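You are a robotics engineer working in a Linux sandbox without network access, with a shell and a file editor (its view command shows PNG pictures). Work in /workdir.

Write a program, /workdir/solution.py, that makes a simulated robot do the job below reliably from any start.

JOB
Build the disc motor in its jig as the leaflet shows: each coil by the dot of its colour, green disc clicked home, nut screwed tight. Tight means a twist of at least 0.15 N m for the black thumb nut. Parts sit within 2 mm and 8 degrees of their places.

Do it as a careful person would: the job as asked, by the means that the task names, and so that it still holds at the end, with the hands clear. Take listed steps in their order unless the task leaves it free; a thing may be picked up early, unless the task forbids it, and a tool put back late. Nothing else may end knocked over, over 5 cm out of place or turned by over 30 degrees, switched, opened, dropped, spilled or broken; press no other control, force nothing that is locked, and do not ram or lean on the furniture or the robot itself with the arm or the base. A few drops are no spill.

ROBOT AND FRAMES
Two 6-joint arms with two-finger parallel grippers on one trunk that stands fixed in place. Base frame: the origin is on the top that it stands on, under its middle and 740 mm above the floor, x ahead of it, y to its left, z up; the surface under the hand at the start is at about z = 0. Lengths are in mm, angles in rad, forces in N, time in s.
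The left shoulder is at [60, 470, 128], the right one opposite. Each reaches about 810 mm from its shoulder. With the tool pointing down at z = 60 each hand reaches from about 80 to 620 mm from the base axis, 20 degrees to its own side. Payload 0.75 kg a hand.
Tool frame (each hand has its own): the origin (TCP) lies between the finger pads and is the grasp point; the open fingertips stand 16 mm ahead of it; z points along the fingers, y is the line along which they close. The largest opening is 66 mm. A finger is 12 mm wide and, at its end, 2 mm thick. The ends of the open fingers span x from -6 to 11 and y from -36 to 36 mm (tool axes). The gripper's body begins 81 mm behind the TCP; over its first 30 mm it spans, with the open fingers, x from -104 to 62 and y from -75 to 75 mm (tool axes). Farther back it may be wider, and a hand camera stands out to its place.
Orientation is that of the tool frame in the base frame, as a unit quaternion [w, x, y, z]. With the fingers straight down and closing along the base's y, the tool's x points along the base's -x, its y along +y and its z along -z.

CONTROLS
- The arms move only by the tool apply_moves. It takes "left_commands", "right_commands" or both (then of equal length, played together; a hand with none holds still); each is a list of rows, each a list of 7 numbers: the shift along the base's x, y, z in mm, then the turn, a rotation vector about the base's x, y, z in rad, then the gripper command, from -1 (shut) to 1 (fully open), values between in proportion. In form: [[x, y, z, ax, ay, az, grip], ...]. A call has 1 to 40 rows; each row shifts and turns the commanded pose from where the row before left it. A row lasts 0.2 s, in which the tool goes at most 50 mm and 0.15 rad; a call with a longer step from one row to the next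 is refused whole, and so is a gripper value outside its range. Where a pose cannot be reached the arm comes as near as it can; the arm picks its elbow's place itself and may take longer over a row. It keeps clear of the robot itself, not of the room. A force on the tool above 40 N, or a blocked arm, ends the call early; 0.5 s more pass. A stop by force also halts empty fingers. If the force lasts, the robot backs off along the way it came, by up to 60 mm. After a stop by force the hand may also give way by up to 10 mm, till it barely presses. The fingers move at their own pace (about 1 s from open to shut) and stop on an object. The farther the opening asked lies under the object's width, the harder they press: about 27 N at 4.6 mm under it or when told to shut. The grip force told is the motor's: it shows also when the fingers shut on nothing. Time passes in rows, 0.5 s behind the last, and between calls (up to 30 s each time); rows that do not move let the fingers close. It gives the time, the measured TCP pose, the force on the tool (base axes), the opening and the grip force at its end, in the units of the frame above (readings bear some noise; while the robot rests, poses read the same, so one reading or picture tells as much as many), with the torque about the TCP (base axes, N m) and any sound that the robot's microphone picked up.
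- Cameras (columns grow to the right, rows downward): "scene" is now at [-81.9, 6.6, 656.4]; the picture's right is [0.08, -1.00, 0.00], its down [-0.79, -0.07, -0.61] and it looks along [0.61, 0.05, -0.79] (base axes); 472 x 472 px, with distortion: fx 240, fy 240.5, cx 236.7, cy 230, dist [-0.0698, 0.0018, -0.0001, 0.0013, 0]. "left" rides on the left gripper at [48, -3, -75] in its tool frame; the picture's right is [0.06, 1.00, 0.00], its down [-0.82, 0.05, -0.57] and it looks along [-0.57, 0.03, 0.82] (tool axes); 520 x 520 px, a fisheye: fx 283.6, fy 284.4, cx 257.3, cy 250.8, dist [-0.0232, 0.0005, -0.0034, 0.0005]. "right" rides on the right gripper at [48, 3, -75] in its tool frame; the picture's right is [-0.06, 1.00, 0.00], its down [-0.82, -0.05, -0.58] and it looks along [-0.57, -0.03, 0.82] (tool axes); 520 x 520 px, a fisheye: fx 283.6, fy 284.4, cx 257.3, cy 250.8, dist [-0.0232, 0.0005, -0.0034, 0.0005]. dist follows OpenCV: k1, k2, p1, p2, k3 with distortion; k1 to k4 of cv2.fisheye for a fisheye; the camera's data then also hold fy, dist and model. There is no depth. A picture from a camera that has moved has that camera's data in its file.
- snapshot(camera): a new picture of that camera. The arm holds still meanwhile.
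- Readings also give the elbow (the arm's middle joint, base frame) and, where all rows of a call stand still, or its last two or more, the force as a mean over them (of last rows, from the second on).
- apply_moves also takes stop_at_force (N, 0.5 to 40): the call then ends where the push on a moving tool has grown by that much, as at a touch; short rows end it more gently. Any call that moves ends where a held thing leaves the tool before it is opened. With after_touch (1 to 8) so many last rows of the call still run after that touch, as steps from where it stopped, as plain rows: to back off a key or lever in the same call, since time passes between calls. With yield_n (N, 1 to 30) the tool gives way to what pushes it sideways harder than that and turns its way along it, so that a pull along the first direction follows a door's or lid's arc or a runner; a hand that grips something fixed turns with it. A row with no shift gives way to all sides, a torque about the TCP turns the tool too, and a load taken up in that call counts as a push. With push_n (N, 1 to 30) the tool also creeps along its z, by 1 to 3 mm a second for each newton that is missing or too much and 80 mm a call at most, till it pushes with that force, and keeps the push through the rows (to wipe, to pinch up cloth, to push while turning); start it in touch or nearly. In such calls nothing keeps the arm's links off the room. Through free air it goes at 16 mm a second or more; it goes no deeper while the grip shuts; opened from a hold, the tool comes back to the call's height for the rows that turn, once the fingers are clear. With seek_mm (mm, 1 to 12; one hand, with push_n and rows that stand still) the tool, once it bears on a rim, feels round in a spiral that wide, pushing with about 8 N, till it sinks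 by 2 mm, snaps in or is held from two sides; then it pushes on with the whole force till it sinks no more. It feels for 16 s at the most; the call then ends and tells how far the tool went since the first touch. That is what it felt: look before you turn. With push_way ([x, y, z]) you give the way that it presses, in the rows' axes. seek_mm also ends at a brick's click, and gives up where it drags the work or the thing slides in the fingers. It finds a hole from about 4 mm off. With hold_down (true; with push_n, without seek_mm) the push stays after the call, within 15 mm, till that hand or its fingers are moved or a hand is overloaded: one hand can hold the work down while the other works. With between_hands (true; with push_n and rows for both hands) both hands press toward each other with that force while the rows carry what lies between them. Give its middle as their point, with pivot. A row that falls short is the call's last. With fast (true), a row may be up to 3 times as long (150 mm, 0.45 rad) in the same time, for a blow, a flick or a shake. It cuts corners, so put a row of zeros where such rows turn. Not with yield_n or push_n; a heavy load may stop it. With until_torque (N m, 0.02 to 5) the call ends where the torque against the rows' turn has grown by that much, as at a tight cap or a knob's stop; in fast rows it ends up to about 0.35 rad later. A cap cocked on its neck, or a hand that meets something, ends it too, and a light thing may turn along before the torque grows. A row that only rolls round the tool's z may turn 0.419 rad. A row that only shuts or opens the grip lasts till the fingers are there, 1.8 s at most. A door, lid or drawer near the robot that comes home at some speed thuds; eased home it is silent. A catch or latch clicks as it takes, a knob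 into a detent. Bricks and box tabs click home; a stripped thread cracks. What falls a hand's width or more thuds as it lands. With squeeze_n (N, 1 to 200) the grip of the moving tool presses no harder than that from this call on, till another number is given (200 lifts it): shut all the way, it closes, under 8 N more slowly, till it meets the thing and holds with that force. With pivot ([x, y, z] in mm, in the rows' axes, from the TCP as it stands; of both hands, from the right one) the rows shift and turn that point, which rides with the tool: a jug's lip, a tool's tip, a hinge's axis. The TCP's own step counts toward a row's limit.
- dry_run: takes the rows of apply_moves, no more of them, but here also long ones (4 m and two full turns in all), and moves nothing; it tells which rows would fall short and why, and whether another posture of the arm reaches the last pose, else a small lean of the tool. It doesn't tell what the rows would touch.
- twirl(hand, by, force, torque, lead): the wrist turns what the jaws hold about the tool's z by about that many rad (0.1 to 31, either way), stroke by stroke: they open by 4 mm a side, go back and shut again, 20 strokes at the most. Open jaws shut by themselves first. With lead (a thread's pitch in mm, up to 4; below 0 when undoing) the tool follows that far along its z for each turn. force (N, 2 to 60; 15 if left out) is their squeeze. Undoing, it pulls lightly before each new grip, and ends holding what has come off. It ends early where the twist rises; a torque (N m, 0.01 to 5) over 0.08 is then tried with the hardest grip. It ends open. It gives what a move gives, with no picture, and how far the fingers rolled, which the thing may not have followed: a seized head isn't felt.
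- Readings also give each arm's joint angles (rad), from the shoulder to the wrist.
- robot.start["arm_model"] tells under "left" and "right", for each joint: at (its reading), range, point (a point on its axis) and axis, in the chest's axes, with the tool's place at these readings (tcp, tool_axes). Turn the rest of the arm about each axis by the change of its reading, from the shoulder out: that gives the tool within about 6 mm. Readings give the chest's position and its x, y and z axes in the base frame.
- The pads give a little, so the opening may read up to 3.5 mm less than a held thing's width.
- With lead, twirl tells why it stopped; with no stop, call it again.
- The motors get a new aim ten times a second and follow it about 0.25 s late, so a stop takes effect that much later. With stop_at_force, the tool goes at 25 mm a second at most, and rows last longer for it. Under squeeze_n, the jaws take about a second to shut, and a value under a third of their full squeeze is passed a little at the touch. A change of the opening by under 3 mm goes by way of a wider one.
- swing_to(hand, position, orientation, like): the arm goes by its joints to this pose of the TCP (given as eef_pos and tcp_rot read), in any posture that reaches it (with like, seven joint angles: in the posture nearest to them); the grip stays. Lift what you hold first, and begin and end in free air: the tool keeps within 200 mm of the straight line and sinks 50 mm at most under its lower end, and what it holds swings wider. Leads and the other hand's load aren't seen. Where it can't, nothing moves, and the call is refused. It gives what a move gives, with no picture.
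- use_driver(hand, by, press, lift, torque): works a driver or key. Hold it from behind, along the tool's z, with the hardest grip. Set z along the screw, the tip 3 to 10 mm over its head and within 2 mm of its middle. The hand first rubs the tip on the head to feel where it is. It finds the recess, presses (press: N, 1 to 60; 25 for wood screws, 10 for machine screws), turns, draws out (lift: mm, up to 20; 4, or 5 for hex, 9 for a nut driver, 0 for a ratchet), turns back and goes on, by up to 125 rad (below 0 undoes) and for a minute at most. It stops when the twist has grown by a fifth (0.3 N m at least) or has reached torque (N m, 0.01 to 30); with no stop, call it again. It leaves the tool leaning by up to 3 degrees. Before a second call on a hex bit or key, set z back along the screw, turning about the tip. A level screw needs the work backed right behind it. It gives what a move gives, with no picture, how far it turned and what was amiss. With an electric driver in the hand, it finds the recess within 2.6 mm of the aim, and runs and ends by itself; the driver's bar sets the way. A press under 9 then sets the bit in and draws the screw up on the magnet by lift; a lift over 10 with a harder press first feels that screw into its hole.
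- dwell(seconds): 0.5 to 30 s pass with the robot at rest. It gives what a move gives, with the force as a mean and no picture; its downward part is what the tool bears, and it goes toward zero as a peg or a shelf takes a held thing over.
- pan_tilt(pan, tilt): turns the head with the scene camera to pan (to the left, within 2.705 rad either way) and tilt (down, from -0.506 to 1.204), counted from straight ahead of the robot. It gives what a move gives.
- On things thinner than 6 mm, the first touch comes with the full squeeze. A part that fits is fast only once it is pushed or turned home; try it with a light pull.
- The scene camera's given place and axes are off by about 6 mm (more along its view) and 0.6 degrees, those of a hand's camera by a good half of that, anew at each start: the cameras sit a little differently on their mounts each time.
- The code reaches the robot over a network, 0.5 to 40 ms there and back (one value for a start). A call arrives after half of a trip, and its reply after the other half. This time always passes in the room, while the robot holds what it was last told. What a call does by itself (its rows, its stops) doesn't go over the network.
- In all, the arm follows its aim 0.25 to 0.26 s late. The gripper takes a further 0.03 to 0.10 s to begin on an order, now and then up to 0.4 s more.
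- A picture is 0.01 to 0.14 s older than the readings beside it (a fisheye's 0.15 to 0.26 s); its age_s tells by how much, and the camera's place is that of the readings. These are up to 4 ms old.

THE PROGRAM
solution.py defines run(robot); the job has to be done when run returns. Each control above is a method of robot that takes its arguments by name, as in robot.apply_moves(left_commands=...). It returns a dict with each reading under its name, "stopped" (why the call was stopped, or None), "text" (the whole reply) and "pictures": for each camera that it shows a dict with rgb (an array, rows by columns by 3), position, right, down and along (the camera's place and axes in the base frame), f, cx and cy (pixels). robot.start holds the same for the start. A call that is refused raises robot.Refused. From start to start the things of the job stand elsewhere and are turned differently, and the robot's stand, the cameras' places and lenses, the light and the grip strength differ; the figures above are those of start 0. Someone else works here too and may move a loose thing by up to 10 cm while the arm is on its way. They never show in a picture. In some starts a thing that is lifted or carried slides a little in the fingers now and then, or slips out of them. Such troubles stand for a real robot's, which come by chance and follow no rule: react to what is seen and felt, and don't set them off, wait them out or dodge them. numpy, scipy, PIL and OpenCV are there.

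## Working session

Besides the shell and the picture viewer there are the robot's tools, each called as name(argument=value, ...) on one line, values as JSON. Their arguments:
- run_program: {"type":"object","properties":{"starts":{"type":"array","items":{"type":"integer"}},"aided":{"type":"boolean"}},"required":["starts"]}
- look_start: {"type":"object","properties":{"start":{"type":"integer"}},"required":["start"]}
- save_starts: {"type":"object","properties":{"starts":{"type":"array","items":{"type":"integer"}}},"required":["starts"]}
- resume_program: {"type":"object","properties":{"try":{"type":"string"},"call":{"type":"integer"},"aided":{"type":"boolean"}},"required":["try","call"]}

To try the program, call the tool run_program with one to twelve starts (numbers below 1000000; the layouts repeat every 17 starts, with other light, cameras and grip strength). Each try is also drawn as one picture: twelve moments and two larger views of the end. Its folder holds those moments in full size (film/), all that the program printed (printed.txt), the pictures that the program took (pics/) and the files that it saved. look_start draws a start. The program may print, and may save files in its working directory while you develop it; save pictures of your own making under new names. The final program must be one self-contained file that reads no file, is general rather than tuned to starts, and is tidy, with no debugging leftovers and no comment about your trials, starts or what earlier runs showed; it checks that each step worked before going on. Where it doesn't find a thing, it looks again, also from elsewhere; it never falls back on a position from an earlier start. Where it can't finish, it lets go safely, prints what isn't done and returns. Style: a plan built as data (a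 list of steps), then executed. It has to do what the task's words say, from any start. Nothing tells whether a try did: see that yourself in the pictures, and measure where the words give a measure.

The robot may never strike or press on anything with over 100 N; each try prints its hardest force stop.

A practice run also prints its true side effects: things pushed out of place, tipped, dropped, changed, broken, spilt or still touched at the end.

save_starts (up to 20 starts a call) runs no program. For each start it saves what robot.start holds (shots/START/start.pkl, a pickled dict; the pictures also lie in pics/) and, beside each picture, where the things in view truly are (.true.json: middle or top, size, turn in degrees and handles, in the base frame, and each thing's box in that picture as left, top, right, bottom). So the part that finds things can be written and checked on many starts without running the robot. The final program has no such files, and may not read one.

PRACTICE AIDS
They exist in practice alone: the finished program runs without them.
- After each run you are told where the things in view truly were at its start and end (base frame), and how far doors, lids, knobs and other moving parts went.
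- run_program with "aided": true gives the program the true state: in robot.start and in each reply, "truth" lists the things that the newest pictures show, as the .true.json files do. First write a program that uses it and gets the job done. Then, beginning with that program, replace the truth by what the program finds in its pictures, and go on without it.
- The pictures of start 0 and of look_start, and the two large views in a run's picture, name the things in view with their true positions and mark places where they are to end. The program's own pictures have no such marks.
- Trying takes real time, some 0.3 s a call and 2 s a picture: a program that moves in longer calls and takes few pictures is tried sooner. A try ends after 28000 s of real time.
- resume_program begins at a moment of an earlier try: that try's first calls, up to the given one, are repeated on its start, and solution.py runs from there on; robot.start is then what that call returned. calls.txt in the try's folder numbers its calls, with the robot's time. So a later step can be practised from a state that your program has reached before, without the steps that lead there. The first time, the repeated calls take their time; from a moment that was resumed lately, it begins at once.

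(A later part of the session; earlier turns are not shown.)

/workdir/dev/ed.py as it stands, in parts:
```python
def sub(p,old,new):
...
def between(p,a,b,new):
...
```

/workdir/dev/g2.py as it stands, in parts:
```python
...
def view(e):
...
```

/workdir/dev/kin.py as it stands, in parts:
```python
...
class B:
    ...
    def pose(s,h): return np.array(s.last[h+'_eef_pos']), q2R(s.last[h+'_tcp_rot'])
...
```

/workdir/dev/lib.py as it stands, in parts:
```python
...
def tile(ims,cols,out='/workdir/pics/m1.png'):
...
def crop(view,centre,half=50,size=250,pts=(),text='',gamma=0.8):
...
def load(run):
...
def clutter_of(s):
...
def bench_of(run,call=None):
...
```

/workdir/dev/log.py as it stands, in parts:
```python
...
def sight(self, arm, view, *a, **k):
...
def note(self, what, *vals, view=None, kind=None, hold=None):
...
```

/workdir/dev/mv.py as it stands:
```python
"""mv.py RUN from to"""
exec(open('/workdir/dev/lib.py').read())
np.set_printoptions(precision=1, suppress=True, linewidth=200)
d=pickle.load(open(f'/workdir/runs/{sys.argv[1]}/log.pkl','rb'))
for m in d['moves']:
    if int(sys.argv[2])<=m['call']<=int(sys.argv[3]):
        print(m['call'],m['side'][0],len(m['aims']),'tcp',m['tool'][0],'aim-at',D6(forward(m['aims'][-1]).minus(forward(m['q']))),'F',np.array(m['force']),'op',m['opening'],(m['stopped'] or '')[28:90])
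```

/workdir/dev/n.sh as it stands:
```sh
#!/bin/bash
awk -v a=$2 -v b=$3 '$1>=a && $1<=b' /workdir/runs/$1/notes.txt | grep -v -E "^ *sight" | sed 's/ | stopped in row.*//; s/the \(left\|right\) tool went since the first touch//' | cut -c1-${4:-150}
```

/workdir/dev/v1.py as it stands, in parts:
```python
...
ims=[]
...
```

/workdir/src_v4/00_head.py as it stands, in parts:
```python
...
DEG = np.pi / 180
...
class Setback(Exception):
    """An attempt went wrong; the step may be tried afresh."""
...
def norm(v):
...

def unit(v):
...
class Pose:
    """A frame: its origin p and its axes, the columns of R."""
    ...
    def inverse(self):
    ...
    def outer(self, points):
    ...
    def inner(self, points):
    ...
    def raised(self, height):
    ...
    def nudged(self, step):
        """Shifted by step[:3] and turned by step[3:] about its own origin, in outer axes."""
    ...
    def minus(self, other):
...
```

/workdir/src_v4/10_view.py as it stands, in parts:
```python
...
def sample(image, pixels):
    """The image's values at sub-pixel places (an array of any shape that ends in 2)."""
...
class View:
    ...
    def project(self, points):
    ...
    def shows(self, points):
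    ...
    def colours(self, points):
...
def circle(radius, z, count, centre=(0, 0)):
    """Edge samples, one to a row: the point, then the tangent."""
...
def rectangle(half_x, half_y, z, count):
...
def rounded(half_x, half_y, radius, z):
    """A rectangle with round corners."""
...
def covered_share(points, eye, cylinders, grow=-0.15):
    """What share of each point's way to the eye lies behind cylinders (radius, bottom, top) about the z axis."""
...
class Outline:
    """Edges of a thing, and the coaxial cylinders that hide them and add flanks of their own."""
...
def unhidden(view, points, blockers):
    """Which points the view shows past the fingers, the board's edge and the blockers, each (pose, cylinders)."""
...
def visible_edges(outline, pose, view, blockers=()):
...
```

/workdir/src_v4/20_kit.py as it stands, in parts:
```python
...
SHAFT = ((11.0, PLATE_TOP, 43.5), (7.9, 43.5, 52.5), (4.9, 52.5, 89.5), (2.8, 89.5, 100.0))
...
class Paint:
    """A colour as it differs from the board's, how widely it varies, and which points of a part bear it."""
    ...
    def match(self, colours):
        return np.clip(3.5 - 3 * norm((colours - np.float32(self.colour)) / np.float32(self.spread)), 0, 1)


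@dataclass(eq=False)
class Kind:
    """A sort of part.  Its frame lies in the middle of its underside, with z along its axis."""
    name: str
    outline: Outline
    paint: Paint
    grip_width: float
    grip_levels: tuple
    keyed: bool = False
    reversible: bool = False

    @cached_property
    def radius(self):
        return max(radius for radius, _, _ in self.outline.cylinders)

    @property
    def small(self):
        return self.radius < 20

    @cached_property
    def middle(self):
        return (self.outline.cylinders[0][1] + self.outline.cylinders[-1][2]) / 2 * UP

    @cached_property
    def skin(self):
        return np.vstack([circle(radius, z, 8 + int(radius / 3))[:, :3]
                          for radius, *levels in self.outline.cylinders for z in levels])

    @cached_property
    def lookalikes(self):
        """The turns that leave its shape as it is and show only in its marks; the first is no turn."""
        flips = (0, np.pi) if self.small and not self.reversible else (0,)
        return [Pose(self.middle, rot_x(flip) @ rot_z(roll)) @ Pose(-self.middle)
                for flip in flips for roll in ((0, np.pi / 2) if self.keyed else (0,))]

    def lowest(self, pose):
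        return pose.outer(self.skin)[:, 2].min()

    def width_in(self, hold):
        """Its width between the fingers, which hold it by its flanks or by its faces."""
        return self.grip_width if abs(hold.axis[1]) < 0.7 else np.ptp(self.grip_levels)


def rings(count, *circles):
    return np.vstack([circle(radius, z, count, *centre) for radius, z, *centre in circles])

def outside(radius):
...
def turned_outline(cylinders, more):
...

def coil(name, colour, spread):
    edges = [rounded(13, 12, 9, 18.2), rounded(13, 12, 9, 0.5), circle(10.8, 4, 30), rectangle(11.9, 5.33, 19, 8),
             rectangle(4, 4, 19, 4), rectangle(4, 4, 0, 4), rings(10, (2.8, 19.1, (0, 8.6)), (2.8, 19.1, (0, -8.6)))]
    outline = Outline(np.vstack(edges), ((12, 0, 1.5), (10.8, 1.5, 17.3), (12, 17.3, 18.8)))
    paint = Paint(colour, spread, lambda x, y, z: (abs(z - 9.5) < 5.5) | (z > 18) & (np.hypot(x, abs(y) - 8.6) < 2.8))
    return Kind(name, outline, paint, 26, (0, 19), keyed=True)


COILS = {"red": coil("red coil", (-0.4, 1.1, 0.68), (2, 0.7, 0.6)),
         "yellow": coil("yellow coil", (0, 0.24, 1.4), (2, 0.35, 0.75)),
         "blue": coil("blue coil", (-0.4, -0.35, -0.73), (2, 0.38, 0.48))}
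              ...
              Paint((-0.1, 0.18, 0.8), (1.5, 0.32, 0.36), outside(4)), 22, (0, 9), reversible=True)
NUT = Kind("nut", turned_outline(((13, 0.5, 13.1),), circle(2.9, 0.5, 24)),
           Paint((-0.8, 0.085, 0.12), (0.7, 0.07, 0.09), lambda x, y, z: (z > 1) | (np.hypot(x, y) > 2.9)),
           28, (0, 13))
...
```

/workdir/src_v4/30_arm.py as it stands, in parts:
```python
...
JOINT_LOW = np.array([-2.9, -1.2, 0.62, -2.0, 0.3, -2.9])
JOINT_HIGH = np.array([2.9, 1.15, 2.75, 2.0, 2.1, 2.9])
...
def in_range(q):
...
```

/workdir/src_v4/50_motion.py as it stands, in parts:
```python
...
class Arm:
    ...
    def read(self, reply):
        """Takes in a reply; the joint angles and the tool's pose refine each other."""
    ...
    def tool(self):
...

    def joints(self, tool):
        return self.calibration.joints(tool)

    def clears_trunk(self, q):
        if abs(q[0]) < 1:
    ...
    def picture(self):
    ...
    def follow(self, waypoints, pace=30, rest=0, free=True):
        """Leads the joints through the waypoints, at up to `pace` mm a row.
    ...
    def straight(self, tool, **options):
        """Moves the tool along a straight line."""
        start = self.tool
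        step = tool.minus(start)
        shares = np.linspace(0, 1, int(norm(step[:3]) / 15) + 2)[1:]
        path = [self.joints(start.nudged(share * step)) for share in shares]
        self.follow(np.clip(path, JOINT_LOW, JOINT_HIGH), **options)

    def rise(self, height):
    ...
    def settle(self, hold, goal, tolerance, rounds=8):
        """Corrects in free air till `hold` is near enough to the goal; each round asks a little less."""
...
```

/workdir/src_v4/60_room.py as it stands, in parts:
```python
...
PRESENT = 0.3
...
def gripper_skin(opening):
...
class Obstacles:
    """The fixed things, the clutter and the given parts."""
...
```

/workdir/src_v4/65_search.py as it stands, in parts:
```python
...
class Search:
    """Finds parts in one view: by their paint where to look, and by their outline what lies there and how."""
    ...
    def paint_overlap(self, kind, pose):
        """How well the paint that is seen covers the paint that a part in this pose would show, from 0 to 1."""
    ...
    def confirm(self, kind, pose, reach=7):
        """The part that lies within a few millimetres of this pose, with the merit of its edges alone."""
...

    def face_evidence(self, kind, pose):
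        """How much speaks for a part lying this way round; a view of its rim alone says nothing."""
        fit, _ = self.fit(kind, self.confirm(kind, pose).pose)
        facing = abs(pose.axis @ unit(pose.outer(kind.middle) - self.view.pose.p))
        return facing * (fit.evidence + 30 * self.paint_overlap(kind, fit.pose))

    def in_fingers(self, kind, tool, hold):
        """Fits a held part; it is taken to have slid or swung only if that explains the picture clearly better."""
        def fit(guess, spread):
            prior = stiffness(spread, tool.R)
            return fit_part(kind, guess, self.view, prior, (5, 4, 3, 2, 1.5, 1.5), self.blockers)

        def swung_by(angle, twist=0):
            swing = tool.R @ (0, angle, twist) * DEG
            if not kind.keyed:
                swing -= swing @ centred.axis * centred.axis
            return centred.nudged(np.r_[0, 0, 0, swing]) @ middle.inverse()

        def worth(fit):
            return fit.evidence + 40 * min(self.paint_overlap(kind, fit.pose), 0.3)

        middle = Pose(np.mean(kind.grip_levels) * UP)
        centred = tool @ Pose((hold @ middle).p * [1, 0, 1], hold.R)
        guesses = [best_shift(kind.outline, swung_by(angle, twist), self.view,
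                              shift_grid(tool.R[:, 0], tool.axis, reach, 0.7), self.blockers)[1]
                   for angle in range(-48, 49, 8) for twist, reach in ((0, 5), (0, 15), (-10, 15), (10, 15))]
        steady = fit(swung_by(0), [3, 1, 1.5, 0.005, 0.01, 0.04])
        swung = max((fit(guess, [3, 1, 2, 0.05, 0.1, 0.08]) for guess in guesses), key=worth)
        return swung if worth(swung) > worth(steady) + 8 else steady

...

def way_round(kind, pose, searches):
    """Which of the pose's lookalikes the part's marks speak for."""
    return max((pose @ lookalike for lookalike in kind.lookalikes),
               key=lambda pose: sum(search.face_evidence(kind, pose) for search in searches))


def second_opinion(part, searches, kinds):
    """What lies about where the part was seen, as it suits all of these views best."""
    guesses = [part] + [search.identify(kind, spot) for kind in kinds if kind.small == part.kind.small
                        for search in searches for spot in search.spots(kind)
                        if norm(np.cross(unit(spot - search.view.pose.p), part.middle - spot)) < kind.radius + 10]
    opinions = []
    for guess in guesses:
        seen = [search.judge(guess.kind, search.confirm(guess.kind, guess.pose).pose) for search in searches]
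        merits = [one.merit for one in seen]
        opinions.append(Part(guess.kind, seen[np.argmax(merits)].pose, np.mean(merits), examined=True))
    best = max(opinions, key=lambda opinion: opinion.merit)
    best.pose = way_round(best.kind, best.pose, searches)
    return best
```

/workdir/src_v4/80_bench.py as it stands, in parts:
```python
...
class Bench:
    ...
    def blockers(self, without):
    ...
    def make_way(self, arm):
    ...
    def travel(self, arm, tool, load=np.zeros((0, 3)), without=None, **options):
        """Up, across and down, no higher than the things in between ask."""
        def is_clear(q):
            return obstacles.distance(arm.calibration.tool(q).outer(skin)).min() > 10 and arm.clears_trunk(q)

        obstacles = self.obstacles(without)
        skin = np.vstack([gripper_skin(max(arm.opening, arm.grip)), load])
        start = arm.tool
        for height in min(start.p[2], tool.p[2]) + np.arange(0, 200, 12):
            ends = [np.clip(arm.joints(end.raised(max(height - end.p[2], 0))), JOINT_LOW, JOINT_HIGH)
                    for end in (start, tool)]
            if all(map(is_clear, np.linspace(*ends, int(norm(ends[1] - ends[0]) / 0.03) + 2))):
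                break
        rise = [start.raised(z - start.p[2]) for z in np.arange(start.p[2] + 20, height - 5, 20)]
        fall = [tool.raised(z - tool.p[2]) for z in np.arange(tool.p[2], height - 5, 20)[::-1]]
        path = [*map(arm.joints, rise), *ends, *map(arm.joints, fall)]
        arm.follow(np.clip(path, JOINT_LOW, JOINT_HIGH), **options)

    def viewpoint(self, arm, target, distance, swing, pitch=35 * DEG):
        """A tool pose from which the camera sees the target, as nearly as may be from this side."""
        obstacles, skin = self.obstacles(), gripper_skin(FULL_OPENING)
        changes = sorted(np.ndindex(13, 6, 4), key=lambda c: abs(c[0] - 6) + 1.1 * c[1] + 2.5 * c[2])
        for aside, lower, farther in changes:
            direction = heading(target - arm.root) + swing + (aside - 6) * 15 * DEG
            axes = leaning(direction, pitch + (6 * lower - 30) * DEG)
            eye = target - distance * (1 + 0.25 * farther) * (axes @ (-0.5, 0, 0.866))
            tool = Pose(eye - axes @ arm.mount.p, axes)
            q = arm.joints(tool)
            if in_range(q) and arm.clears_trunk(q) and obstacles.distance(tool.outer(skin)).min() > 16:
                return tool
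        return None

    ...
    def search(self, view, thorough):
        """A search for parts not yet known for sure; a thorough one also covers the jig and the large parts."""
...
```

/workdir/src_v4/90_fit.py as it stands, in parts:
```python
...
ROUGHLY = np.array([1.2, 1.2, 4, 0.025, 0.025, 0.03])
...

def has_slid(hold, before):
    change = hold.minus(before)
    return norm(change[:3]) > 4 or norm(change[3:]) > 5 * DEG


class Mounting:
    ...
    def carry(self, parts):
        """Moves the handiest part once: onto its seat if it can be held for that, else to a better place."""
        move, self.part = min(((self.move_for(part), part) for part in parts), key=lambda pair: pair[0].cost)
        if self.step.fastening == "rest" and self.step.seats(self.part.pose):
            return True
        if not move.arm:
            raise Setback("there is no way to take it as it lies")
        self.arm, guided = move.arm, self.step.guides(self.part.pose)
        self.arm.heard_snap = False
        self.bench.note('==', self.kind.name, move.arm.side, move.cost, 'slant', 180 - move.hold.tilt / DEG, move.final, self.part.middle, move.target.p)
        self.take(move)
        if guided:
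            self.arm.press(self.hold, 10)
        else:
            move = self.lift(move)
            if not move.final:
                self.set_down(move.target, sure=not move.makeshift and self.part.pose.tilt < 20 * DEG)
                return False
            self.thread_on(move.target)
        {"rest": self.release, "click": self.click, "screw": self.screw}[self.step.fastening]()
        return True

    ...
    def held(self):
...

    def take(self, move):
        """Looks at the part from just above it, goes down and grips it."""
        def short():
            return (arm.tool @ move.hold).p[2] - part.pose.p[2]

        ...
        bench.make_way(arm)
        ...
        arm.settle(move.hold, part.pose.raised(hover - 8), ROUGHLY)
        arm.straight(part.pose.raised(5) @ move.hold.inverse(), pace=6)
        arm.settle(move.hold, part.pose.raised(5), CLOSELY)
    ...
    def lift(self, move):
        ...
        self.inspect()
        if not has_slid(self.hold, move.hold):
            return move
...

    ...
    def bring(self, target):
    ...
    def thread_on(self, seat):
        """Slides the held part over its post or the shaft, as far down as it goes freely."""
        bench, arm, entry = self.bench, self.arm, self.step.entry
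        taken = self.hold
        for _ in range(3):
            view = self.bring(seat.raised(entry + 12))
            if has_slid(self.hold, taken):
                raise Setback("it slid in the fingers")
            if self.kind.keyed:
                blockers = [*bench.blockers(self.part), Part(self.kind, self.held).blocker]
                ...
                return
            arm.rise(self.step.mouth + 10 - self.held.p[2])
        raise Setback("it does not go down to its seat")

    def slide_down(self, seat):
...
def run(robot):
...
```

View /workdir/pics/m1.png

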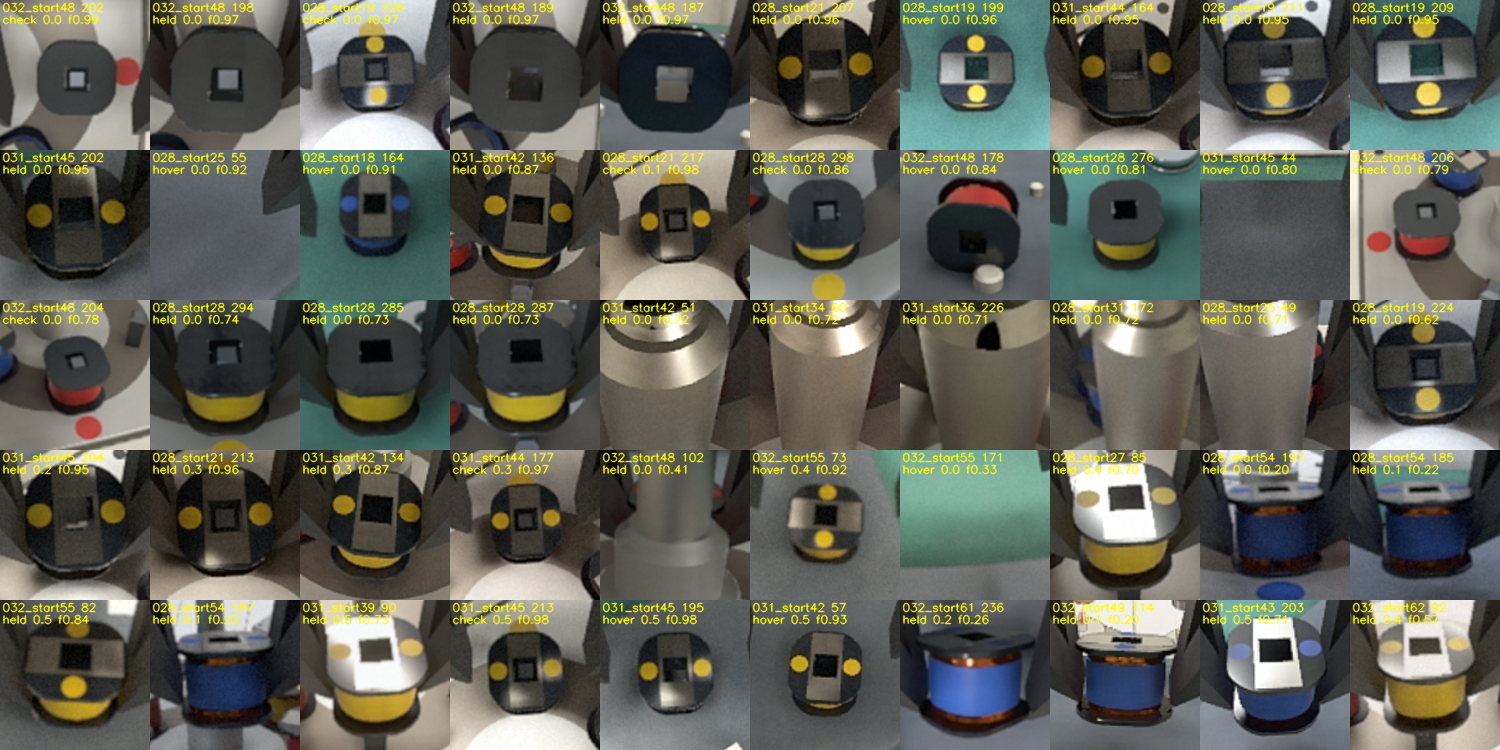

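```bash
cd /workdir && python - <<'E'
exec(open('dev/ed.py').read())
sub('src/20_kit.py','''        return np.clip(3.5 - 3 * norm((colours - np.float32(self.colour)) / np.float32(self.spread)), 0, 1)
''','''        return np.clip(3.5 - 3 * norm((colours - np.float32(self.colour)) / np.float32(self.spread)), 0, 1)

    def strength(self, colours):
        """How far the colours go toward this paint's hue; the paint itself has 1."""
        return colours[..., 1:] @ self.colour[1:] / norm(self.colour[1:]) ** 2
''')
sub('src/20_kit.py','''    reversible: bool = False

''','''    reversible: bool = False
    dots: tuple = ()

''')
between('src/20_kit.py','def coil(name','COILS =','''def coil(name, colour, spread):
    dots = (0, 8.6, 19.1), (0, -8.6, 19.1)
    edges = [rounded(13, 12, 9, 18.2), rounded(13, 12, 9, 0.5), circle(10.8, 4, 30), rectangle(11.9, 5.33, 19, 8),
             rectangle(4, 4, 19, 4), rectangle(4, 4, 0, 4), *(circle(2.8, dot[2], 10, dot) for dot in dots)]
    outline = Outline(np.vstack(edges), ((12, 0, 1.5), (10.8, 1.5, 17.3), (12, 17.3, 18.8)))
    paint = Paint(colour, spread, lambda x, y, z: (abs(z - 9.5) < 5.5) | (z > 18) & (np.hypot(x, abs(y) - 8.6) < 2.8))
    return Kind(name, outline, paint, 26, (0, 19), keyed=True, dots=dots)


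''')
between('src/65_search.py','    def face_evidence','    def in_fingers','''    def dot_evidence(self, kind, pose, dot):
        """From -1 to 1, how clearly a painted dot stands out from the face beside it; 0 if it is out of sight."""
        points = pose.outer(dot + np.outer((0, -5, 5), (1, 0, 0)))
        if pose.inner(self.view.pose.p)[2] < dot[2] or not unhidden(self.view, points, self.blockers).all():
            return 0.0
        on, *beside = kind.paint.strength(sample(self.colours, self.view.project(points)))
        return np.clip(6 * (on - np.mean(beside)) - 1, -1, 1)

    def face_evidence(self, kind, pose):
        """How much speaks for a part lying this way round; a view of its rim alone says nothing."""
        fit, _ = self.fit(kind, self.confirm(kind, pose).pose)
        facing = abs(pose.axis @ unit(pose.outer(kind.middle) - self.view.pose.p))
        dots = sum(self.dot_evidence(kind, fit.pose, dot) for dot in kind.dots)
        return facing * (fit.evidence + 30 * self.paint_overlap(kind, fit.pose) + 10 * facing * dots)

''')
between('src/65_search.py','def way_round','def second_opinion','''def way_round(kind, pose, searches, margin=0):
    """Which of the pose's lookalikes the part's marks speak for; the pose itself is ahead by the margin."""
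    poses = [pose @ lookalike for lookalike in kind.lookalikes]
    evidence = [sum(search.face_evidence(kind, pose) for search in searches) for pose in poses]
    evidence[0] += margin
    return poses[np.argmax(evidence)]


''')
E
time python dev/g3.py '03[12]_start*' '028_start*'
```

```text
check 1 198 [-47.78 -34.04 -25.23 -20.77 -16.34  67.35]
hover 1 241 [-53.97 -33.59 -21.63  -7.73   0.17  77.52]
hover 0 62 [-3.37 -2.12 -1.12 -0.77 -0.04  1.38]
held 1 701 [-39.71 -17.24  -5.98  -0.09   0.22  68.12]
held 0 155 [-3.13 -1.84 -1.1  -0.79 -0.1   1.33]
[1. 1. 1. 1. 1. 1.]
377
real	1m54.224s
user	3m37.406s
sys	0m1.836s
```

View /workdir/pics/m1.png

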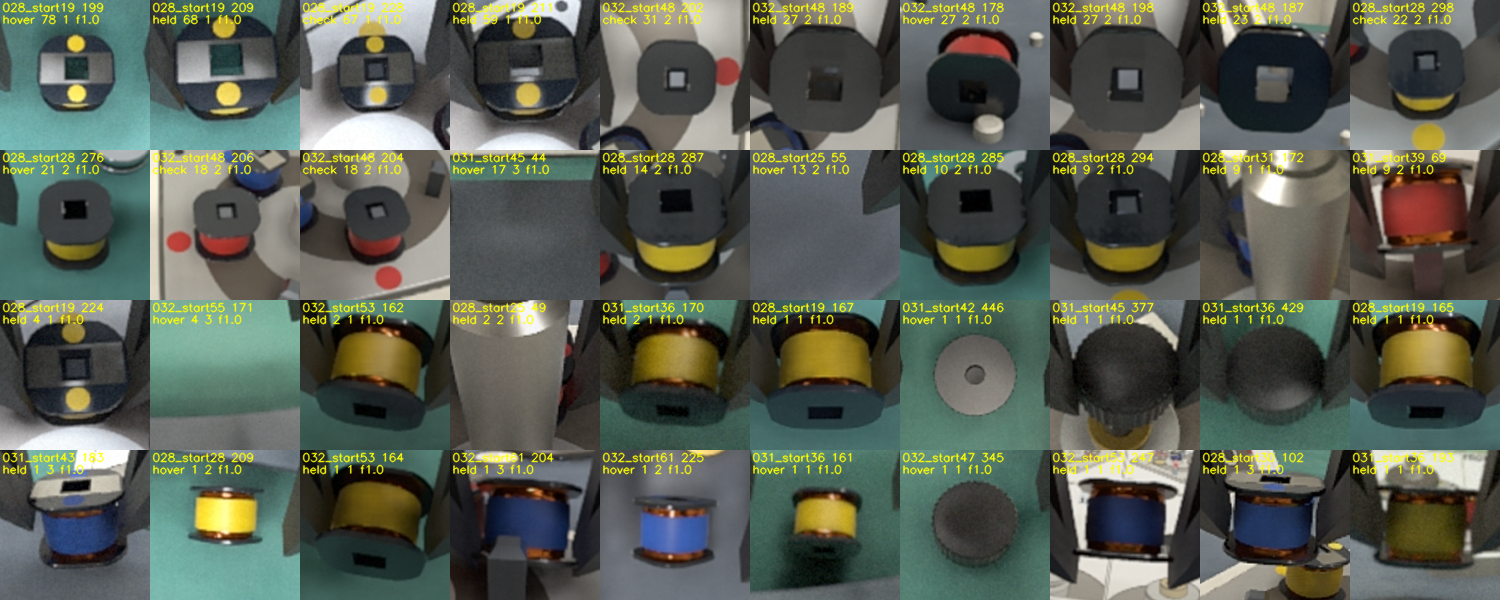

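```bash
cd /workdir && python - <<'E'
exec(open('/workdir/dev/lib.py').read())
d,V=load('031_start42'); ob=Obstacles(clutter_of(8),[]); ims=[]
for v in V:
    if v.e['call']==446:
        v.pose=Pose(*v.e['pose']); P=v.pose@v.mount.inverse()@Pose(*v.e['hold']); s=Search(v,ob); print(P.tilt/DEG)
        for L in NUT.lookalikes:
            fit,_=s.fit(NUT,s.confirm(NUT,P@L).pose); print(fit.evidence,s.paint_overlap(NUT,fit.pose),fit.pose.outer(NUT.middle),fit.agreement[-30:])
            ims.append(crop(v,P.outer(NUT.middle),45,400,[visible_edges(NUT.outline,fit.pose,v)[0]]))
tile(ims,2)
E
```

```text
178.69934621257735
18.80168080471683 0.54660666 [ 27.42 309.8    9.59] [0.97 0.97 0.97 0.97 0.97 0.94 0.61 0.42 0.39 0.25 0.21 0.1  0.26 0.25 0.31 0.46 0.38 0.29 0.28 0.29 0.22 0.22 0.38 0.18 0.61 0.45 0.46 0.58 0.51 0.64]
18.67440058289496 0.59671926 [ 27.43 309.79   9.58] [0.96 0.94 0.97 0.94 0.93 0.96 0.97 0.87 0.63 0.95 0.82 0.97 0.95 0.95 0.97 0.97 0.96 0.95 0.95 0.96 0.94 0.92 0.94 0.92 0.97 0.96 0.96 0.92 0.97 0.98]
```

View /workdir/pics/m1.png

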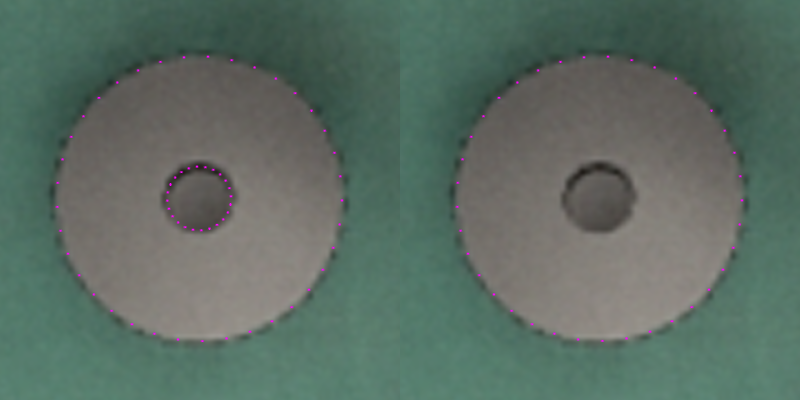

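```bash
cd /workdir && ls runs | grep -E "start(8|25|42)$"; cat > dev/g5.py <<'E'
exec(open('/workdir/dev/lib.py').read())
import re
ob=Obstacles(clutter_of(1),[])
def nut(r,hole): return Kind("nut", turned_outline(((13, 0.5, 13.1),), circle(r, 0.5, 24)), Paint((-0.8, 0.085, 0.12), (0.7, 0.07, 0.09), (lambda x, y, z: (z > 1) | (np.hypot(x, y) > r)) if hole else outside(-1)), 28, (0, 13))
VAR=[nut(2.9,1),nut(3.1,1),nut(3.1,0),nut(3.25,0),nut(3.4,0)]
def one(run):
    d,V=load(run); out=[]
    h=[v for v in V if v.e.get('kind')=='nut']
    if h: h=h[0]; P=Pose(*h.e['pose'])@h.mount.inverse()@Pose(*h.e['hold']); end=h.e['call']
    else:
        b=bench_of(run); c=[p for p in b.parts if p.kind is NUT]
        if not c: return []
        P=max(c,key=lambda p:p.merit).pose; end=999
        if run.endswith('25') and P.tilt<1: P=P@NUT.lookalikes[1]
    for v in V:
        v.pose=Pose(*v.e['pose']); m=P.outer(NUT.middle); dist=norm(m-v.pose.p)
        if v.e['call']<=end and v.e['call']>24 and dist<200 and v.shows(P.outer(NUT.skin)).all():
            s=Search(v,ob)
            if s.confirm(NUT,P).merit<.4: continue
            out.append((run,v.e['call'],round(P.tilt/DEG),round(dist),np.array([s.face_evidence(k,P)-s.face_evidence(k,P@k.lookalikes[1]) for k in VAR])))
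    return out
import multiprocessing as mp
with mp.Pool(2) as P: R=sum(P.map(one,[r.split('/')[-1] for a in sys.argv[1:] for r in sorted(glob.glob('/workdir/runs/'+a))]),[])
for r in R:
    if r[2]>30: print(*r)
A=np.array([r[4] for r in R if r[2]<30]); print(len(A)); print(np.percentile(A,[0,5,25,50],axis=0))
E
time python dev/g5.py '03[12]_start*' '028_start*'
```

```text
010_start8
018_start8
019_start8
020_start8
021_start8
022_start8
026_start8
028_start25
031_start42
031_start38 41 179 192 [3.57 4.33 3.22 3.01 2.13]
031_start38 445 179 131 [3.04 3.65 3.14 2.47 0.9 ]
031_start38 447 179 129 [2.88 3.68 3.14 2.78 1.88]
031_start38 449 179 120 [0.03 1.54 2.94 2.53 1.89]
031_start42 31 179 190 [3.12 3.45 2.36 1.86 2.03]
031_start42 174 179 193 [2.25 2.38 2.06 1.66 1.36]
031_start42 187 179 190 [1.62 1.58 1.35 1.25 1.38]
031_start42 303 179 186 [3.47 4.05 2.96 2.7  2.08]
031_start42 317 179 164 [1.97 2.58 2.2  1.9  0.98]
031_start42 319 179 128 [2.63 4.42 3.51 3.7  2.45]
031_start42 334 179 164 [1.93 2.29 1.95 1.86 1.39]
031_start42 336 179 130 [3.75 5.4  4.43 4.46 3.23]
031_start42 344 179 119 [2.44 4.48 4.23 3.83 2.33]
031_start42 380 179 187 [3.55 4.14 2.9  2.47 2.05]
031_start42 442 179 131 [2.87 3.78 3.08 2.56 1.43]
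031_start42 444 179 163 [2.91 3.42 2.82 2.6  2.08]
031_start42 446 179 121 [-1.38  1.21  2.9   4.55  4.62]
032_start55 41 179 190 [3.75 2.77 1.99 1.54 0.68]
032_start55 347 179 128 [ 3.54  2.24  1.88  0.73 -0.33]
032_start55 349 179 165 [1.96 1.28 0.85 0.77 0.02]
032_start55 351 179 125 [1.12 3.2  4.82 4.49 2.7 ]
028_start21 41 179 190 [3.69 3.58 2.51 1.96 1.18]
028_start21 371 179 129 [3.04 3.71 3.16 1.84 0.6 ]
028_start21 373 179 162 [2.74 2.7  2.15 1.65 0.76]
028_start21 375 179 129 [0.31 2.66 4.18 4.33 3.07]
028_start25 31 180 193 [5.02 5.84 4.79 3.63 1.38]
157
[[-2.11  0.1  -0.35 -0.4  -0.4 ]
 [ 0.3   0.42 -0.03  0.11  0.07]
 [ 0.91  0.89  0.4   0.4   0.43]
 [ 1.6   1.85  0.9   0.93  1.  ]]
real	0m41.236s
user	1m12.141s
sys	0m3.950s
```

```bash
cd /workdir && python - <<'E'
exec(open('dev/ed.py').read())
sub('src/20_kit.py','circle(2.9, 0.5, 24)','circle(3.1, 0.5, 24)')
sub('src/20_kit.py','(np.hypot(x, y) > 2.9)','(np.hypot(x, y) > 3.1)')
between('src/90_fit.py','    def take(self, move):','        arm.straight(part.pose.raised(5)','''    @property
    def hover(self):
        """How far the hand stays above its grasp while it looks at the part."""
        if self.kind.small:
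            return np.ptp(self.part.pose.outer(self.kind.skin)[:, 2]) + 16
        return np.ptp(self.kind.grip_levels) + 18

    def approach(self, move):
        """Looks at the part from just above it; tells whether it lies the way round that the move counts on."""
        bench, arm, part = self.bench, self.arm, self.part
        bench.make_way(arm)
        arm.grip = move.opening
        bench.travel(arm, part.pose.raised(self.hover) @ move.hold.inverse(), rest=2)
        search = Search(arm.picture(), bench.obstacles(part), bench.blockers(part))
        seen = search.confirm(self.kind, part.pose)
        bench.note('hover', seen.pose.minus(part.pose), seen.merit, view=search.view, kind=self.kind, hold=arm.tool.inverse() @ seen.pose)
        if seen.merit < PRESENT:
            raise Setback("it is no longer where it was seen")
        part.pose = way_round(self.kind, seen.pose, [search], margin=6)
        return not differs(part.pose, seen.pose)

    def take(self, move):
        """Goes down round the part and grips it."""
        def short():
            return (arm.tool @ move.hold).p[2] - part.pose.p[2]

        bench, arm, part = self.bench, self.arm, self.part
        self.failed_grasps.append(part.pose @ move.hold.inverse())
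        arm.settle(move.hold, part.pose.raised(self.hover - 8), ROUGHLY)
''')
sub('src/90_fit.py','''        self.take(move)
        if guided:''','''        if not self.approach(move):
            self.bench.note('SETBACK other way round')
            return False
        self.take(move)
        if guided:''')
sub('src/90_fit.py','''def has_slid(hold, before):
    change = hold.minus(before)''','''def differs(pose, other):
    change = pose.minus(other)''')
sub('src/90_fit.py','if not has_slid(self.hold, move.hold):','if not differs(self.hold, move.hold):')
sub('src/90_fit.py','''        bench, arm, entry = self.bench, self.arm, self.step.entry
        taken = self.hold
        for _ in range(3):
            view = self.bring(seat.raised(entry + 12))
            if has_slid(self.hold, taken):
                raise Setback("it slid in the fingers")
''','''        def check_hold():
            if differs(self.hold, taken):
                raise Setback("it slid in the fingers")

        bench, arm, entry, taken = self.bench, self.arm, self.step.entry, self.hold
        for _ in range(3):
            view = self.bring(seat.raised(entry + 12))
            check_hold()
''')
sub('src/90_fit.py','''            arm.rise(self.step.mouth + 10 - self.held.p[2])
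''','''            arm.rise(self.step.mouth + 10 - self.held.p[2])
            check_hold()
''')
sub('src/50_motion.py','''    def joints(self, tool):
        return self.calibration.joints(tool)
''','''    def joints(self, tool):
        """The joint angles for a tool pose, cut to their ranges."""
        return np.clip(self.calibration.joints(tool), JOINT_LOW, JOINT_HIGH)
''')
sub('src/50_motion.py','''        path = [self.joints(start.nudged(share * step)) for share in shares]
        self.follow(np.clip(path, JOINT_LOW, JOINT_HIGH), **options)
''','''        self.follow([self.joints(start.nudged(share * step)) for share in shares], **options)
''')
between('src/80_bench.py','        obstacles = self.obstacles(without)\n        skin','    def viewpoint','''        if norm(arm.calibration.tool(arm.joints(tool)).p - tool.p) > 15:
            raise Setback(f"the {arm.side} arm does not reach there")
        start, obstacles = arm.tool, self.obstacles(without)
        skin = np.vstack([gripper_skin(max(arm.opening, arm.grip)), load])
        for height in min(start.p[2], tool.p[2]) + np.arange(0, 200, 12):
            ends = [arm.joints(end.raised(max(height - end.p[2], 0))) for end in (start, tool)]
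            if all(map(is_clear, np.linspace(*ends, int(norm(ends[1] - ends[0]) / 0.03) + 2))):
                break
        rise = [start.raised(z - start.p[2]) for z in np.arange(start.p[2] + 20, height - 5, 20)]
        fall = [tool.raised(z - tool.p[2]) for z in np.arange(tool.p[2], height - 5, 20)[::-1]]
        arm.follow([*map(arm.joints, rise), *ends, *map(arm.joints, fall)], **options)

''')
sub('src/80_bench.py','''            q = arm.joints(tool)
            if in_range(q) and''','''            if norm(target[:2]) > 30 and covered_share(target[None], eye, SHAFT, 12):
                continue
            q = arm.joints(tool)
            if in_range(q) and''')
E
grep -n "has_slid\|\.joints(" src/*.py dev/log.py dev/sim.py; sed -n '/def viewpoint/,/return None/p' src/80_bench.py; for s in 47 49 50 53 55 61 62 71; do echo == $s; grep -E "stroke|wind|centred" runs/032_start$s/notes.txt | tail -12 | cut -c1-120; done
```

```text
src/50_motion.py:63:        return np.clip(self.calibration.joints(tool), JOINT_LOW, JOINT_HIGH)
src/50_motion.py:150:        self.follow([self.joints(start.nudged(share * step)) for share in shares], **options)
src/70_plan.py:58:            q = arm.calibration.joints(pose, exact=False)
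src/80_bench.py:83:        if norm(arm.calibration.tool(arm.joints(tool)).p - tool.p) > 15:
src/80_bench.py:88:            ends = [arm.joints(end.raised(max(height - end.p[2], 0))) for end in (start, tool)]
src/80_bench.py:106:            q = arm.joints(tool)
    def viewpoint(self, arm, target, distance, swing, pitch=35 * DEG):
        """A tool pose from which the camera sees the target, as nearly as may be from this side."""
        obstacles, skin = self.obstacles(), gripper_skin(FULL_OPENING)
        changes = sorted(np.ndindex(13, 6, 4), key=lambda c: abs(c[0] - 6) + 1.1 * c[1] + 2.5 * c[2])
        for aside, lower, farther in changes:
            direction = heading(target - arm.root) + swing + (aside - 6) * 15 * DEG
            axes = leaning(direction, pitch + (6 * lower - 30) * DEG)
            eye = target - distance * (1 + 0.25 * farther) * (axes @ (-0.5, 0, 0.866))
            tool = Pose(eye - axes @ arm.mount.p, axes)
            if norm(target[:2]) > 30 and covered_share(target[None], eye, SHAFT, 12):
                continue
            q = arm.joints(tool)
            if in_range(q) and arm.clears_trunk(q) and obstacles.distance(tool.outer(skin)).min() > 16:
                return tool
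        return None
== 47
  438 wind 2.61 0.18 [-0.7 -0.3 91.7]
  440 wind 2.67 0.11 [-0.7 -0.7 91.7]
  442 wind 2.72 0.1 [-0.6 -0.3 91.7]
  444 wind 2.77 0.24 [-0.7 -0.6 91.7]
  446 wind 2.82 0.27 [-0.8 -0.7 91.7]
  446 stroke False 5.29 0.27 [-0.8 -0.7 91.7] 0.95 26.2 736.0
  449 centred 0.01 [-0.2 -0.4 92.1] 741.6
  453 wind -2.4 0.25 [-1.6 -0.8 91.9]
  455 wind -2.35 0.25 [-1.4 -0.8 91.8]
  457 wind -2.3 0.31 [-1.4 -0.7 91.9]
  459 wind -2.25 0.32 [-1.5 -0.7 91.8]
  459 stroke True 0.24 0.32 [-1.5 -0.7 91.8] 0.92 26.2 752.0
== 49
  412 stroke False 4.97 0.06 [-0.9 -1.4 94.5] 1.42 26.8 680.5
  418 centred 0.02 [ 0.1 -0.5 94.1] 688.1
  420 stroke False 4.96 0.1 [-0.9 -0.6 95.2] 1.25 26.1 698.4
  424 centred 0.02 [-0.3  0.2 91.4] 704.4
  426 stroke False 4.98 0.07 [-1.   0.1 88.9] 2.2 26.9 715.5
  431 centred 0.02 [-0.3 -0.8 91.1] 722.3
  435 wind -2.21 0.24 [-0.8 -0.6 91.4]
  437 wind -2.17 0.27 [-0.8 -0.5 91.5]
  439 wind -2.11 0.28 [-0.9 -0.5 91.3]
  441 wind -2.07 0.29 [-0.8 -0.5 91.4]
  443 wind -2.01 0.32 [-0.8 -0.5 91.4]
  443 stroke True 0.48 0.32 [-0.8 -0.5 91.4] 0.3 26.0 734.9
== 50
  399 stroke False 4.97 0.08 [-0.5  0.6 92.7] 0.25 25.8 681.9
  404 centred -0.02 [-0.6 -1.4 90.8] 688.9
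  406 stroke False 4.97 0.04 [-0.5 -1.2 90.7] 0.66 27.0 700.0
  410 centred 0.06 [-0.5 -1.3 90.9] 706.1
  412 stroke False 4.98 0.09 [-0.6 -1.7 90.3] 1.0 26.2 718.0
  416 centred 0.06 [-0.6 -1.4 90.7] 724.4
  418 stroke False 4.97 0.24 [-0.4  0.3 90.2] 1.16 27.0 734.1
  422 centred 0.04 [-0.5 -0.9 90.5] 740.3
  426 wind -2.41 0.21 [-1.6 -1.5 90.5]
  428 wind -2.36 0.29 [-1.7 -1.3 90.5]
  430 wind -2.31 0.3 [-1.8 -1.4 90.5]
  430 stroke True 0.18 0.3 [-1.8 -1.4 90.5] 1.44 26.2 748.9
== 53
  468 stroke False 4.98 0.07 [-0.1  0.9 94.5] 1.91 26.1 778.4
  473 centred 0.0 [-0.6 -0.8 93.8] 785.6
  475 stroke False 4.97 0.04 [-0.4 -2.3 93.2] 1.02 26.9 794.4
  479 centred 0.01 [ 0.9 -0.1 91.7] 800.5
  481 stroke False 4.98 0.03 [ 0.1  2.1 90.9] 0.52 26.1 812.8
  487 centred 0.03 [ 0.3 -0.5 91.2] 820.3
  489 stroke False 4.97 0.06 [-0.4 -1.  90.9] 1.04 26.9 829.4
  493 centred 0.05 [ 0.8 -0.5 90. ] 835.5
  497 wind -2.11 0.24 [-0.4 -0.6 90.1]
  499 wind -2.06 0.26 [-0.5 -0.6 90.1]
  501 wind -2.01 0.32 [-0.4 -0.5 90.1]
  501 stroke True 0.48 0.32 [-0.4 -0.5 90.1] 0.88 26.1 844.4
== 55
  429 stroke False 4.97 0.02 [-0.7  0.3 94.1] 0.71 26.1 799.4
  435 centred -0.02 [-0.8 -0.4 94.1] 807.0
  437 stroke False 4.97 0.09 [-0.6 -0.2 93.6] 0.93 26.7 818.2
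  442 centred -0.0 [-0.2 -0.5 93. ] 825.0
  444 stroke False 4.96 0.05 [-0.6 -0.3 92.4] 0.6 26.1 836.1
  447 centred 0.04 [ 0.1 -0.3 92.9] 841.6
  449 stroke False 4.98 0.09 [-0.7 -0.2 91.9] 0.81 26.7 853.5
  452 centred -0.01 [-0.2  0.  91.9] 858.9
  456 wind -2.21 0.22 [-0.5 -0.8 91.7]
  458 wind -2.16 0.26 [-0.5 -0.8 91.8]
  460 wind -2.11 0.31 [-0.5 -0.7 91.8]
  460 stroke True 0.39 0.31 [-0.5 -0.7 91.8] 0.76 26.1 867.4
== 61
  471 centred 0.02 [-0.7 -0.5 91.8] 865.8
  473 stroke False 4.97 0.09 [-1.3  0.4 92.4] 1.11 27.1 876.4
  480 centred 0.03 [-1.1 -0.8 92.4] 884.6
  482 stroke False 4.98 0.08 [-1.  -0.9 91.9] 1.35 26.1 894.9
  487 centred 0.07 [-0.7 -0.7 92.3] 901.6
  489 stroke False 4.99 0.2 [-0.9  0.8 91.7] 1.31 27.1 910.7
  495 centred 0.06 [-0.3 -0.3 91.3] 918.2
  499 wind -2.41 0.2 [-1.5 -1.1 91.3]
  501 wind -2.36 0.25 [-1.6 -1.1 91.4]
  503 wind -2.32 0.31 [-1.6 -1.1 91.3]
  505 wind -2.27 0.32 [-1.6 -0.9 91.4]
  505 stroke True 0.22 0.32 [-1.6 -0.9 91.4] 1.63 26.4 928.6
== 62
  420 stroke False 4.99 0.09 [-0.5 -2.1 90.3] 1.22 26.8 726.9
  425 centred 0.03 [-0.6 -1.1 93. ] 733.7
  427 stroke False 4.98 0.08 [-0.4 -0.8 93.4] 0.73 26.1 744.1
  431 centred 0.03 [-0.1 -1.2 93.8] 750.2
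  433 stroke False 4.99 0.05 [-0.7 -2.3 93.2] 1.37 26.8 761.2
  437 centred 0.03 [-1.1 -1.5 95.3] 767.4
  439 stroke False 4.99 0.05 [-0.6 -1.  94.8] 1.61 26.1 779.2
  445 centred 0.03 [-1.2 -1.6 92. ] 786.7
  449 wind 2.49 0.24 [-0.6 -1.3 92.3]
  451 wind 2.53 0.24 [-0.6 -1.3 92.3]
  453 wind 2.57 0.31 [-0.7 -1.3 92.3]
  453 stroke True 5.06 0.31 [-0.7 -1.3 92.3] 0.86 26.8 805.2
== 71
  394 centred 0.02 [-0.5  0.3 92.9] 686.0
  396 stroke False 4.97 0.08 [-0.7 -0.2 92.1] 0.47 26.8 695.8
  401 centred 0.03 [-0.3 -0.3 91.6] 702.6
  403 stroke False 4.97 0.09 [-0.7 -0.1 91.4] 0.68 26.2 711.6
  407 centred 0.03 [-0.8 -0.1 91.6] 717.8
  409 stroke False 4.99 0.24 [-0.6  0.8 91.2] 0.83 26.8 726.9
  413 centred 0.03 [-0.6 -0.9 91. ] 732.9
  417 wind -2.41 0.13 [-1.2 -0.2 91. ]
  419 wind -2.36 0.22 [-1.2 -0.  91. ]
  421 wind -2.32 0.26 [-1.1 -0.1 91. ]
  423 wind -2.27 0.33 [-1.1 -0.1 91. ]
  423 stroke True 0.23 0.33 [-1.1 -0.1 91. ] 0.92 26.0 743.2
```

```bash
cd /workdir && python - <<'E'
import pickle,glob
for r in sorted(glob.glob('runs/03[12]_start*')+glob.glob('runs/028_start*')):
    try: d=pickle.load(open(r+'/log.pkl','rb'))
    except Exception as e: continue
    for m in d['moves']:
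        if m['stopped'] and 'torque' not in str(m['k']) and 'push_n' not in m['k']: print(r[5:],m['call'],m['tag'],m['stopped'][:90])
E
for r in runs/03[12]_start*/; do echo $r $(grep SETBACK $r/notes.txt | tr '\n' ';' | sed 's/SETBACK//g'); done
```

```text
028_start21 312 rotor stopped in row 7 (right hand): the held thing left the tool; the commanded pose is now the
031_start36 251 blue coil stopped in row 4 (left hand): the force on the tool passed its limit at 42 N (the readings
031_start36 407 nut stopped in row 10 (left hand): the held thing left the tool; the commanded pose is now the
031_start42 325 bearing stopped in row 6 (left hand): the held thing left the tool; the commanded pose is now the 
031_start43 224 green disc stopped in row 6 (right hand): the held thing left the tool; the commanded pose is now the
032_start48 71 red coil stopped in row 28 (right hand): the held thing left the tool; the commanded pose is now th
032_start50 342 nut stopped in row 11 (right hand): the held thing left the tool; the commanded pose is now th
032_start53 243 blue coil stopped in row 26 (left hand): the force on the tool passed its limit at 40 N (the reading
runs/031_start34/
runs/031_start35/ 229 it slid in the fingers;
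runs/031_start36/ 245 it slid in the fingers; 407 the left arm was stopped on its way;
runs/031_start38/ 124 it slid in the fingers; 171 it slid in the fingers;
runs/031_start39/
runs/031_start40/
runs/031_start41/
runs/031_start42/ 134 it slid in the fingers; 264 it is not between the fingers; 269 there is no way to take it as it lies; 325 the left arm was stopped on its way;
runs/031_start43/ 224 the right arm was stopped on its way;
runs/031_start44/
runs/031_start45/ 44 it is no longer where it was seen;
runs/031_start46/
runs/032_start47/
runs/032_start48/ 68 it slid in the fingers; 206 it is not on its seat;
runs/032_start49/
runs/032_start50/ 342 the right arm was stopped on its way;
runs/032_start53/ 243 the left arm was stopped on its way;
runs/032_start55/ 171 it is no longer where it was seen;
runs/032_start61/ 207 it slid in the fingers;
runs/032_start62/
runs/032_start71/
```

```bash
cd /workdir && dev/n.sh 031_start36 215 275; python dev/mv.py 031_start36 236 258; python dev/v1.py 031_start36 226 239 242 245 247 249; cat runs/031_start36/printed.txt | tail -3
```

```text
  217 held [ 1.8 -0.9 -0.6  0.1  0.5  0.1] 0.84 22.9
  219 held [ 0.   0.  -0.3  0.  -0.4 -0.1] 0.71 22.9
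  222 settled [ 0.1 -0.2 22.2 -0.1  0.  -0. ]
  222    at [ 0.1 -0.2 22.2 -0.1  0.  -0. ]
  223    at [-0.7 -0.4  9.3 -0.5  0.4  0.3]
  224    at [-0.  -0.2  0.6 -1.   0.6  0.3]
  226 held [ 0.   0.1  0.   0.  -0.   0. ] 0.0 22.9
  226    at [ 0.1 -0.1  0.7 -1.1  0.7  0.3]
  230 check [ 0.3  0.   0.4 -0.2 -0.1 -0.4] 0.69
  230 STEP blue coil 790
  230 == blue coil left 5.08 slant 34.0 True [ 69.8 179.6  24.5] [-34.6 -20.   25. ]
  233 hover [ 1.   0.2  0.7  0.5 -0.3  0.2] 0.69
  240 at part [ 0.6 -0.8  0.6  0.4 -0.5 -1. ]
  243 held [ 1.2 -0.3 -1.3  0.  -0.   1.4] 0.65 24.8
  245 held [-5.3 -0.5 -7.3  0.5 17.8 -1.1] 0.52 24.1
  245 SETBACK it slid in the fingers
  247 held [ 2.1 -0.9  7.   0.5  3.3 -2.9] 0.55 24.1
  249 held [-0.8  1.  -7.8 -0.4 17.   2. ] 0.34 24.1
  256 seen blue coil [ 89.6 183.7  24.5] 0.44 0.7 False
  256 seen bearing [-55.8  82.7  36.8] 42.22 0.52 False
  256 == blue coil left 5.09 slant 34.0 True [ 89.6 183.7  24.5] [-34.6 -20.   25. ]
  258 hover [ 0.6 -0.3  1.   0.4 -0.4 -0.6] 0.69
  264 at part [ 0.5 -0.9  0.4  0.4 -0.6 -1. ]
  267 held [ 0.1 -0.9  0.2 -0.  -0.4 -0. ] 0.63 24.8
  269 held [ 0.2  0.1 -0.3 -0.   0.1  0.2] 0.68 24.8
236 l 1 tcp [ 68.1 181.1  35.7] aim-at [-2.9 -0.5 -7.3  0.5  0.4 -0.3] F [-0.6  1.2  1.7] op 39.7 
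237 l 1 tcp [ 68.8 178.8  37.7] aim-at [-1.9 -1.2  5.3 -0.5 -0.3 -0.1] F [ 3.6 -3.1 -2.2] op 39.7 
238 l 1 tcp [ 68.6 179.6  38.1] aim-at [-2.  -0.9  4.6 -0.4 -0.1  0.3] F [ 2.4 -4.2 -1.7] op 39.7 
239 l 3 tcp [ 69.2 179.1  33.6] aim-at [-3.2  0.  -9.6  0.6  0.8  0. ] F [-1.1  0.   3.8] op 39.7 
240 l 1 tcp [ 69.1 178.9  33.7] aim-at [ -2.5   0.2 -11.6   0.7   0.8  -0.2] F [-4.2  4.9  7.1] op 39.5 
241 l 2 tcp [ 70.3 178.2  33.7] aim-at [ -3.8   0.8 -11.6   0.8   1.    0.2] F [-1.1  1.2  6.4] op 24.8 
242 l 6 tcp [ 70.  177.   56.1] aim-at [ 0.1 -2.9  8.3 -0.9 -0.7 -0. ] F [ 0.4 -0.5 -4. ] op 24.8 
244 l 21 tcp [-35.4 -19.3  71.5] aim-at [ -3.2   0.2 -10.2   1.3   0.1   0.2] F [-0.2  0.5  1.9] op 24.1 
246 l 6 tcp [-34.9 -20.8  90.7] aim-at [-3.6 -2.3 12.1 -1.  -0.5 -0.6] F [ 0.3 -1.5 -2.1] op 24.1 
248 l 22 tcp [ 67.  184.   47.7] aim-at [-3.8  0.8 -9.1  0.8  0.9 -0.3] F [-1.6  2.7  4.7] op 24.1 
250 l 4 tcp [ 66.7 174.9  51.7] aim-at [ -3.4   6.4 -29.9   1.1   1.9   0.3] F [-10.8  12.1  29.4] op 24.1 
251 l 11 tcp [ 65.8 173.9  54.7] aim-at [ -3.2   5.5 -46.4   5.3   1.8  -1.8] F [-0.8  2.1  4.7] op 24.1 : the force on the tool passed its limit at 42 N (the readings
252 l 3 tcp [ 65.8 173.9  54.7] aim-at [ 0.   0.   0.   0.1 -0.1 -0. ] F [-1.1  1.1  2.8] op 24.1 
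253 l 2 tcp [ 65.9 173.8  54.6] aim-at [-0.1  0.1  0.1  0.  -0.2  0. ] F [-0.1  1.2  2.4] op 33.2 
254 l 8 tcp [ 64.9 174.8  82.4] aim-at [-0.1  0.4  7.4 -0.2 -0.7 -0.1] F [ 1.1 -1.3 -2.9] op 33.2 
255 l 22 tcp [ 29.3 223.3 116.1] aim-at [ 1.8 -0.1  7.9 -1.1 -0.9 -0.2] F [ 0.1 -0.1 -1.1] op 65.9 
257 l 16 tcp [ 87.4 181.7  66.2] aim-at [-0.2 -2.1 -2.7  0.2 -0.1 -0.3] F [-3.1  3.7  0.7] op 39.9 
numpy._core._exceptions._UFuncOutputCastingError: Cannot cast ufunc 'multiply' output from dtype('float64') to dtype('bool') with casting rule 'same_kind'

1366 s; 245 it slid in the fingers; 407 the left arm was stopped on  ; seeks 5Traceback (most recent call last):
  File "/workdir/dev/v1.py", line 7, in <module>
    v=[v for v in V if v.e['call']==int(c.rstrip('f'))][0]; v.pose=Pose(*v.e['pose']); v.tool=v.pose@v.mount.inverse()
      ~~~~~~~~~~~~~~~~~~~~~~~~~~~~~~~~~~~~~~~~~~~~~~~~~^^^
IndexError: list index out of range
```

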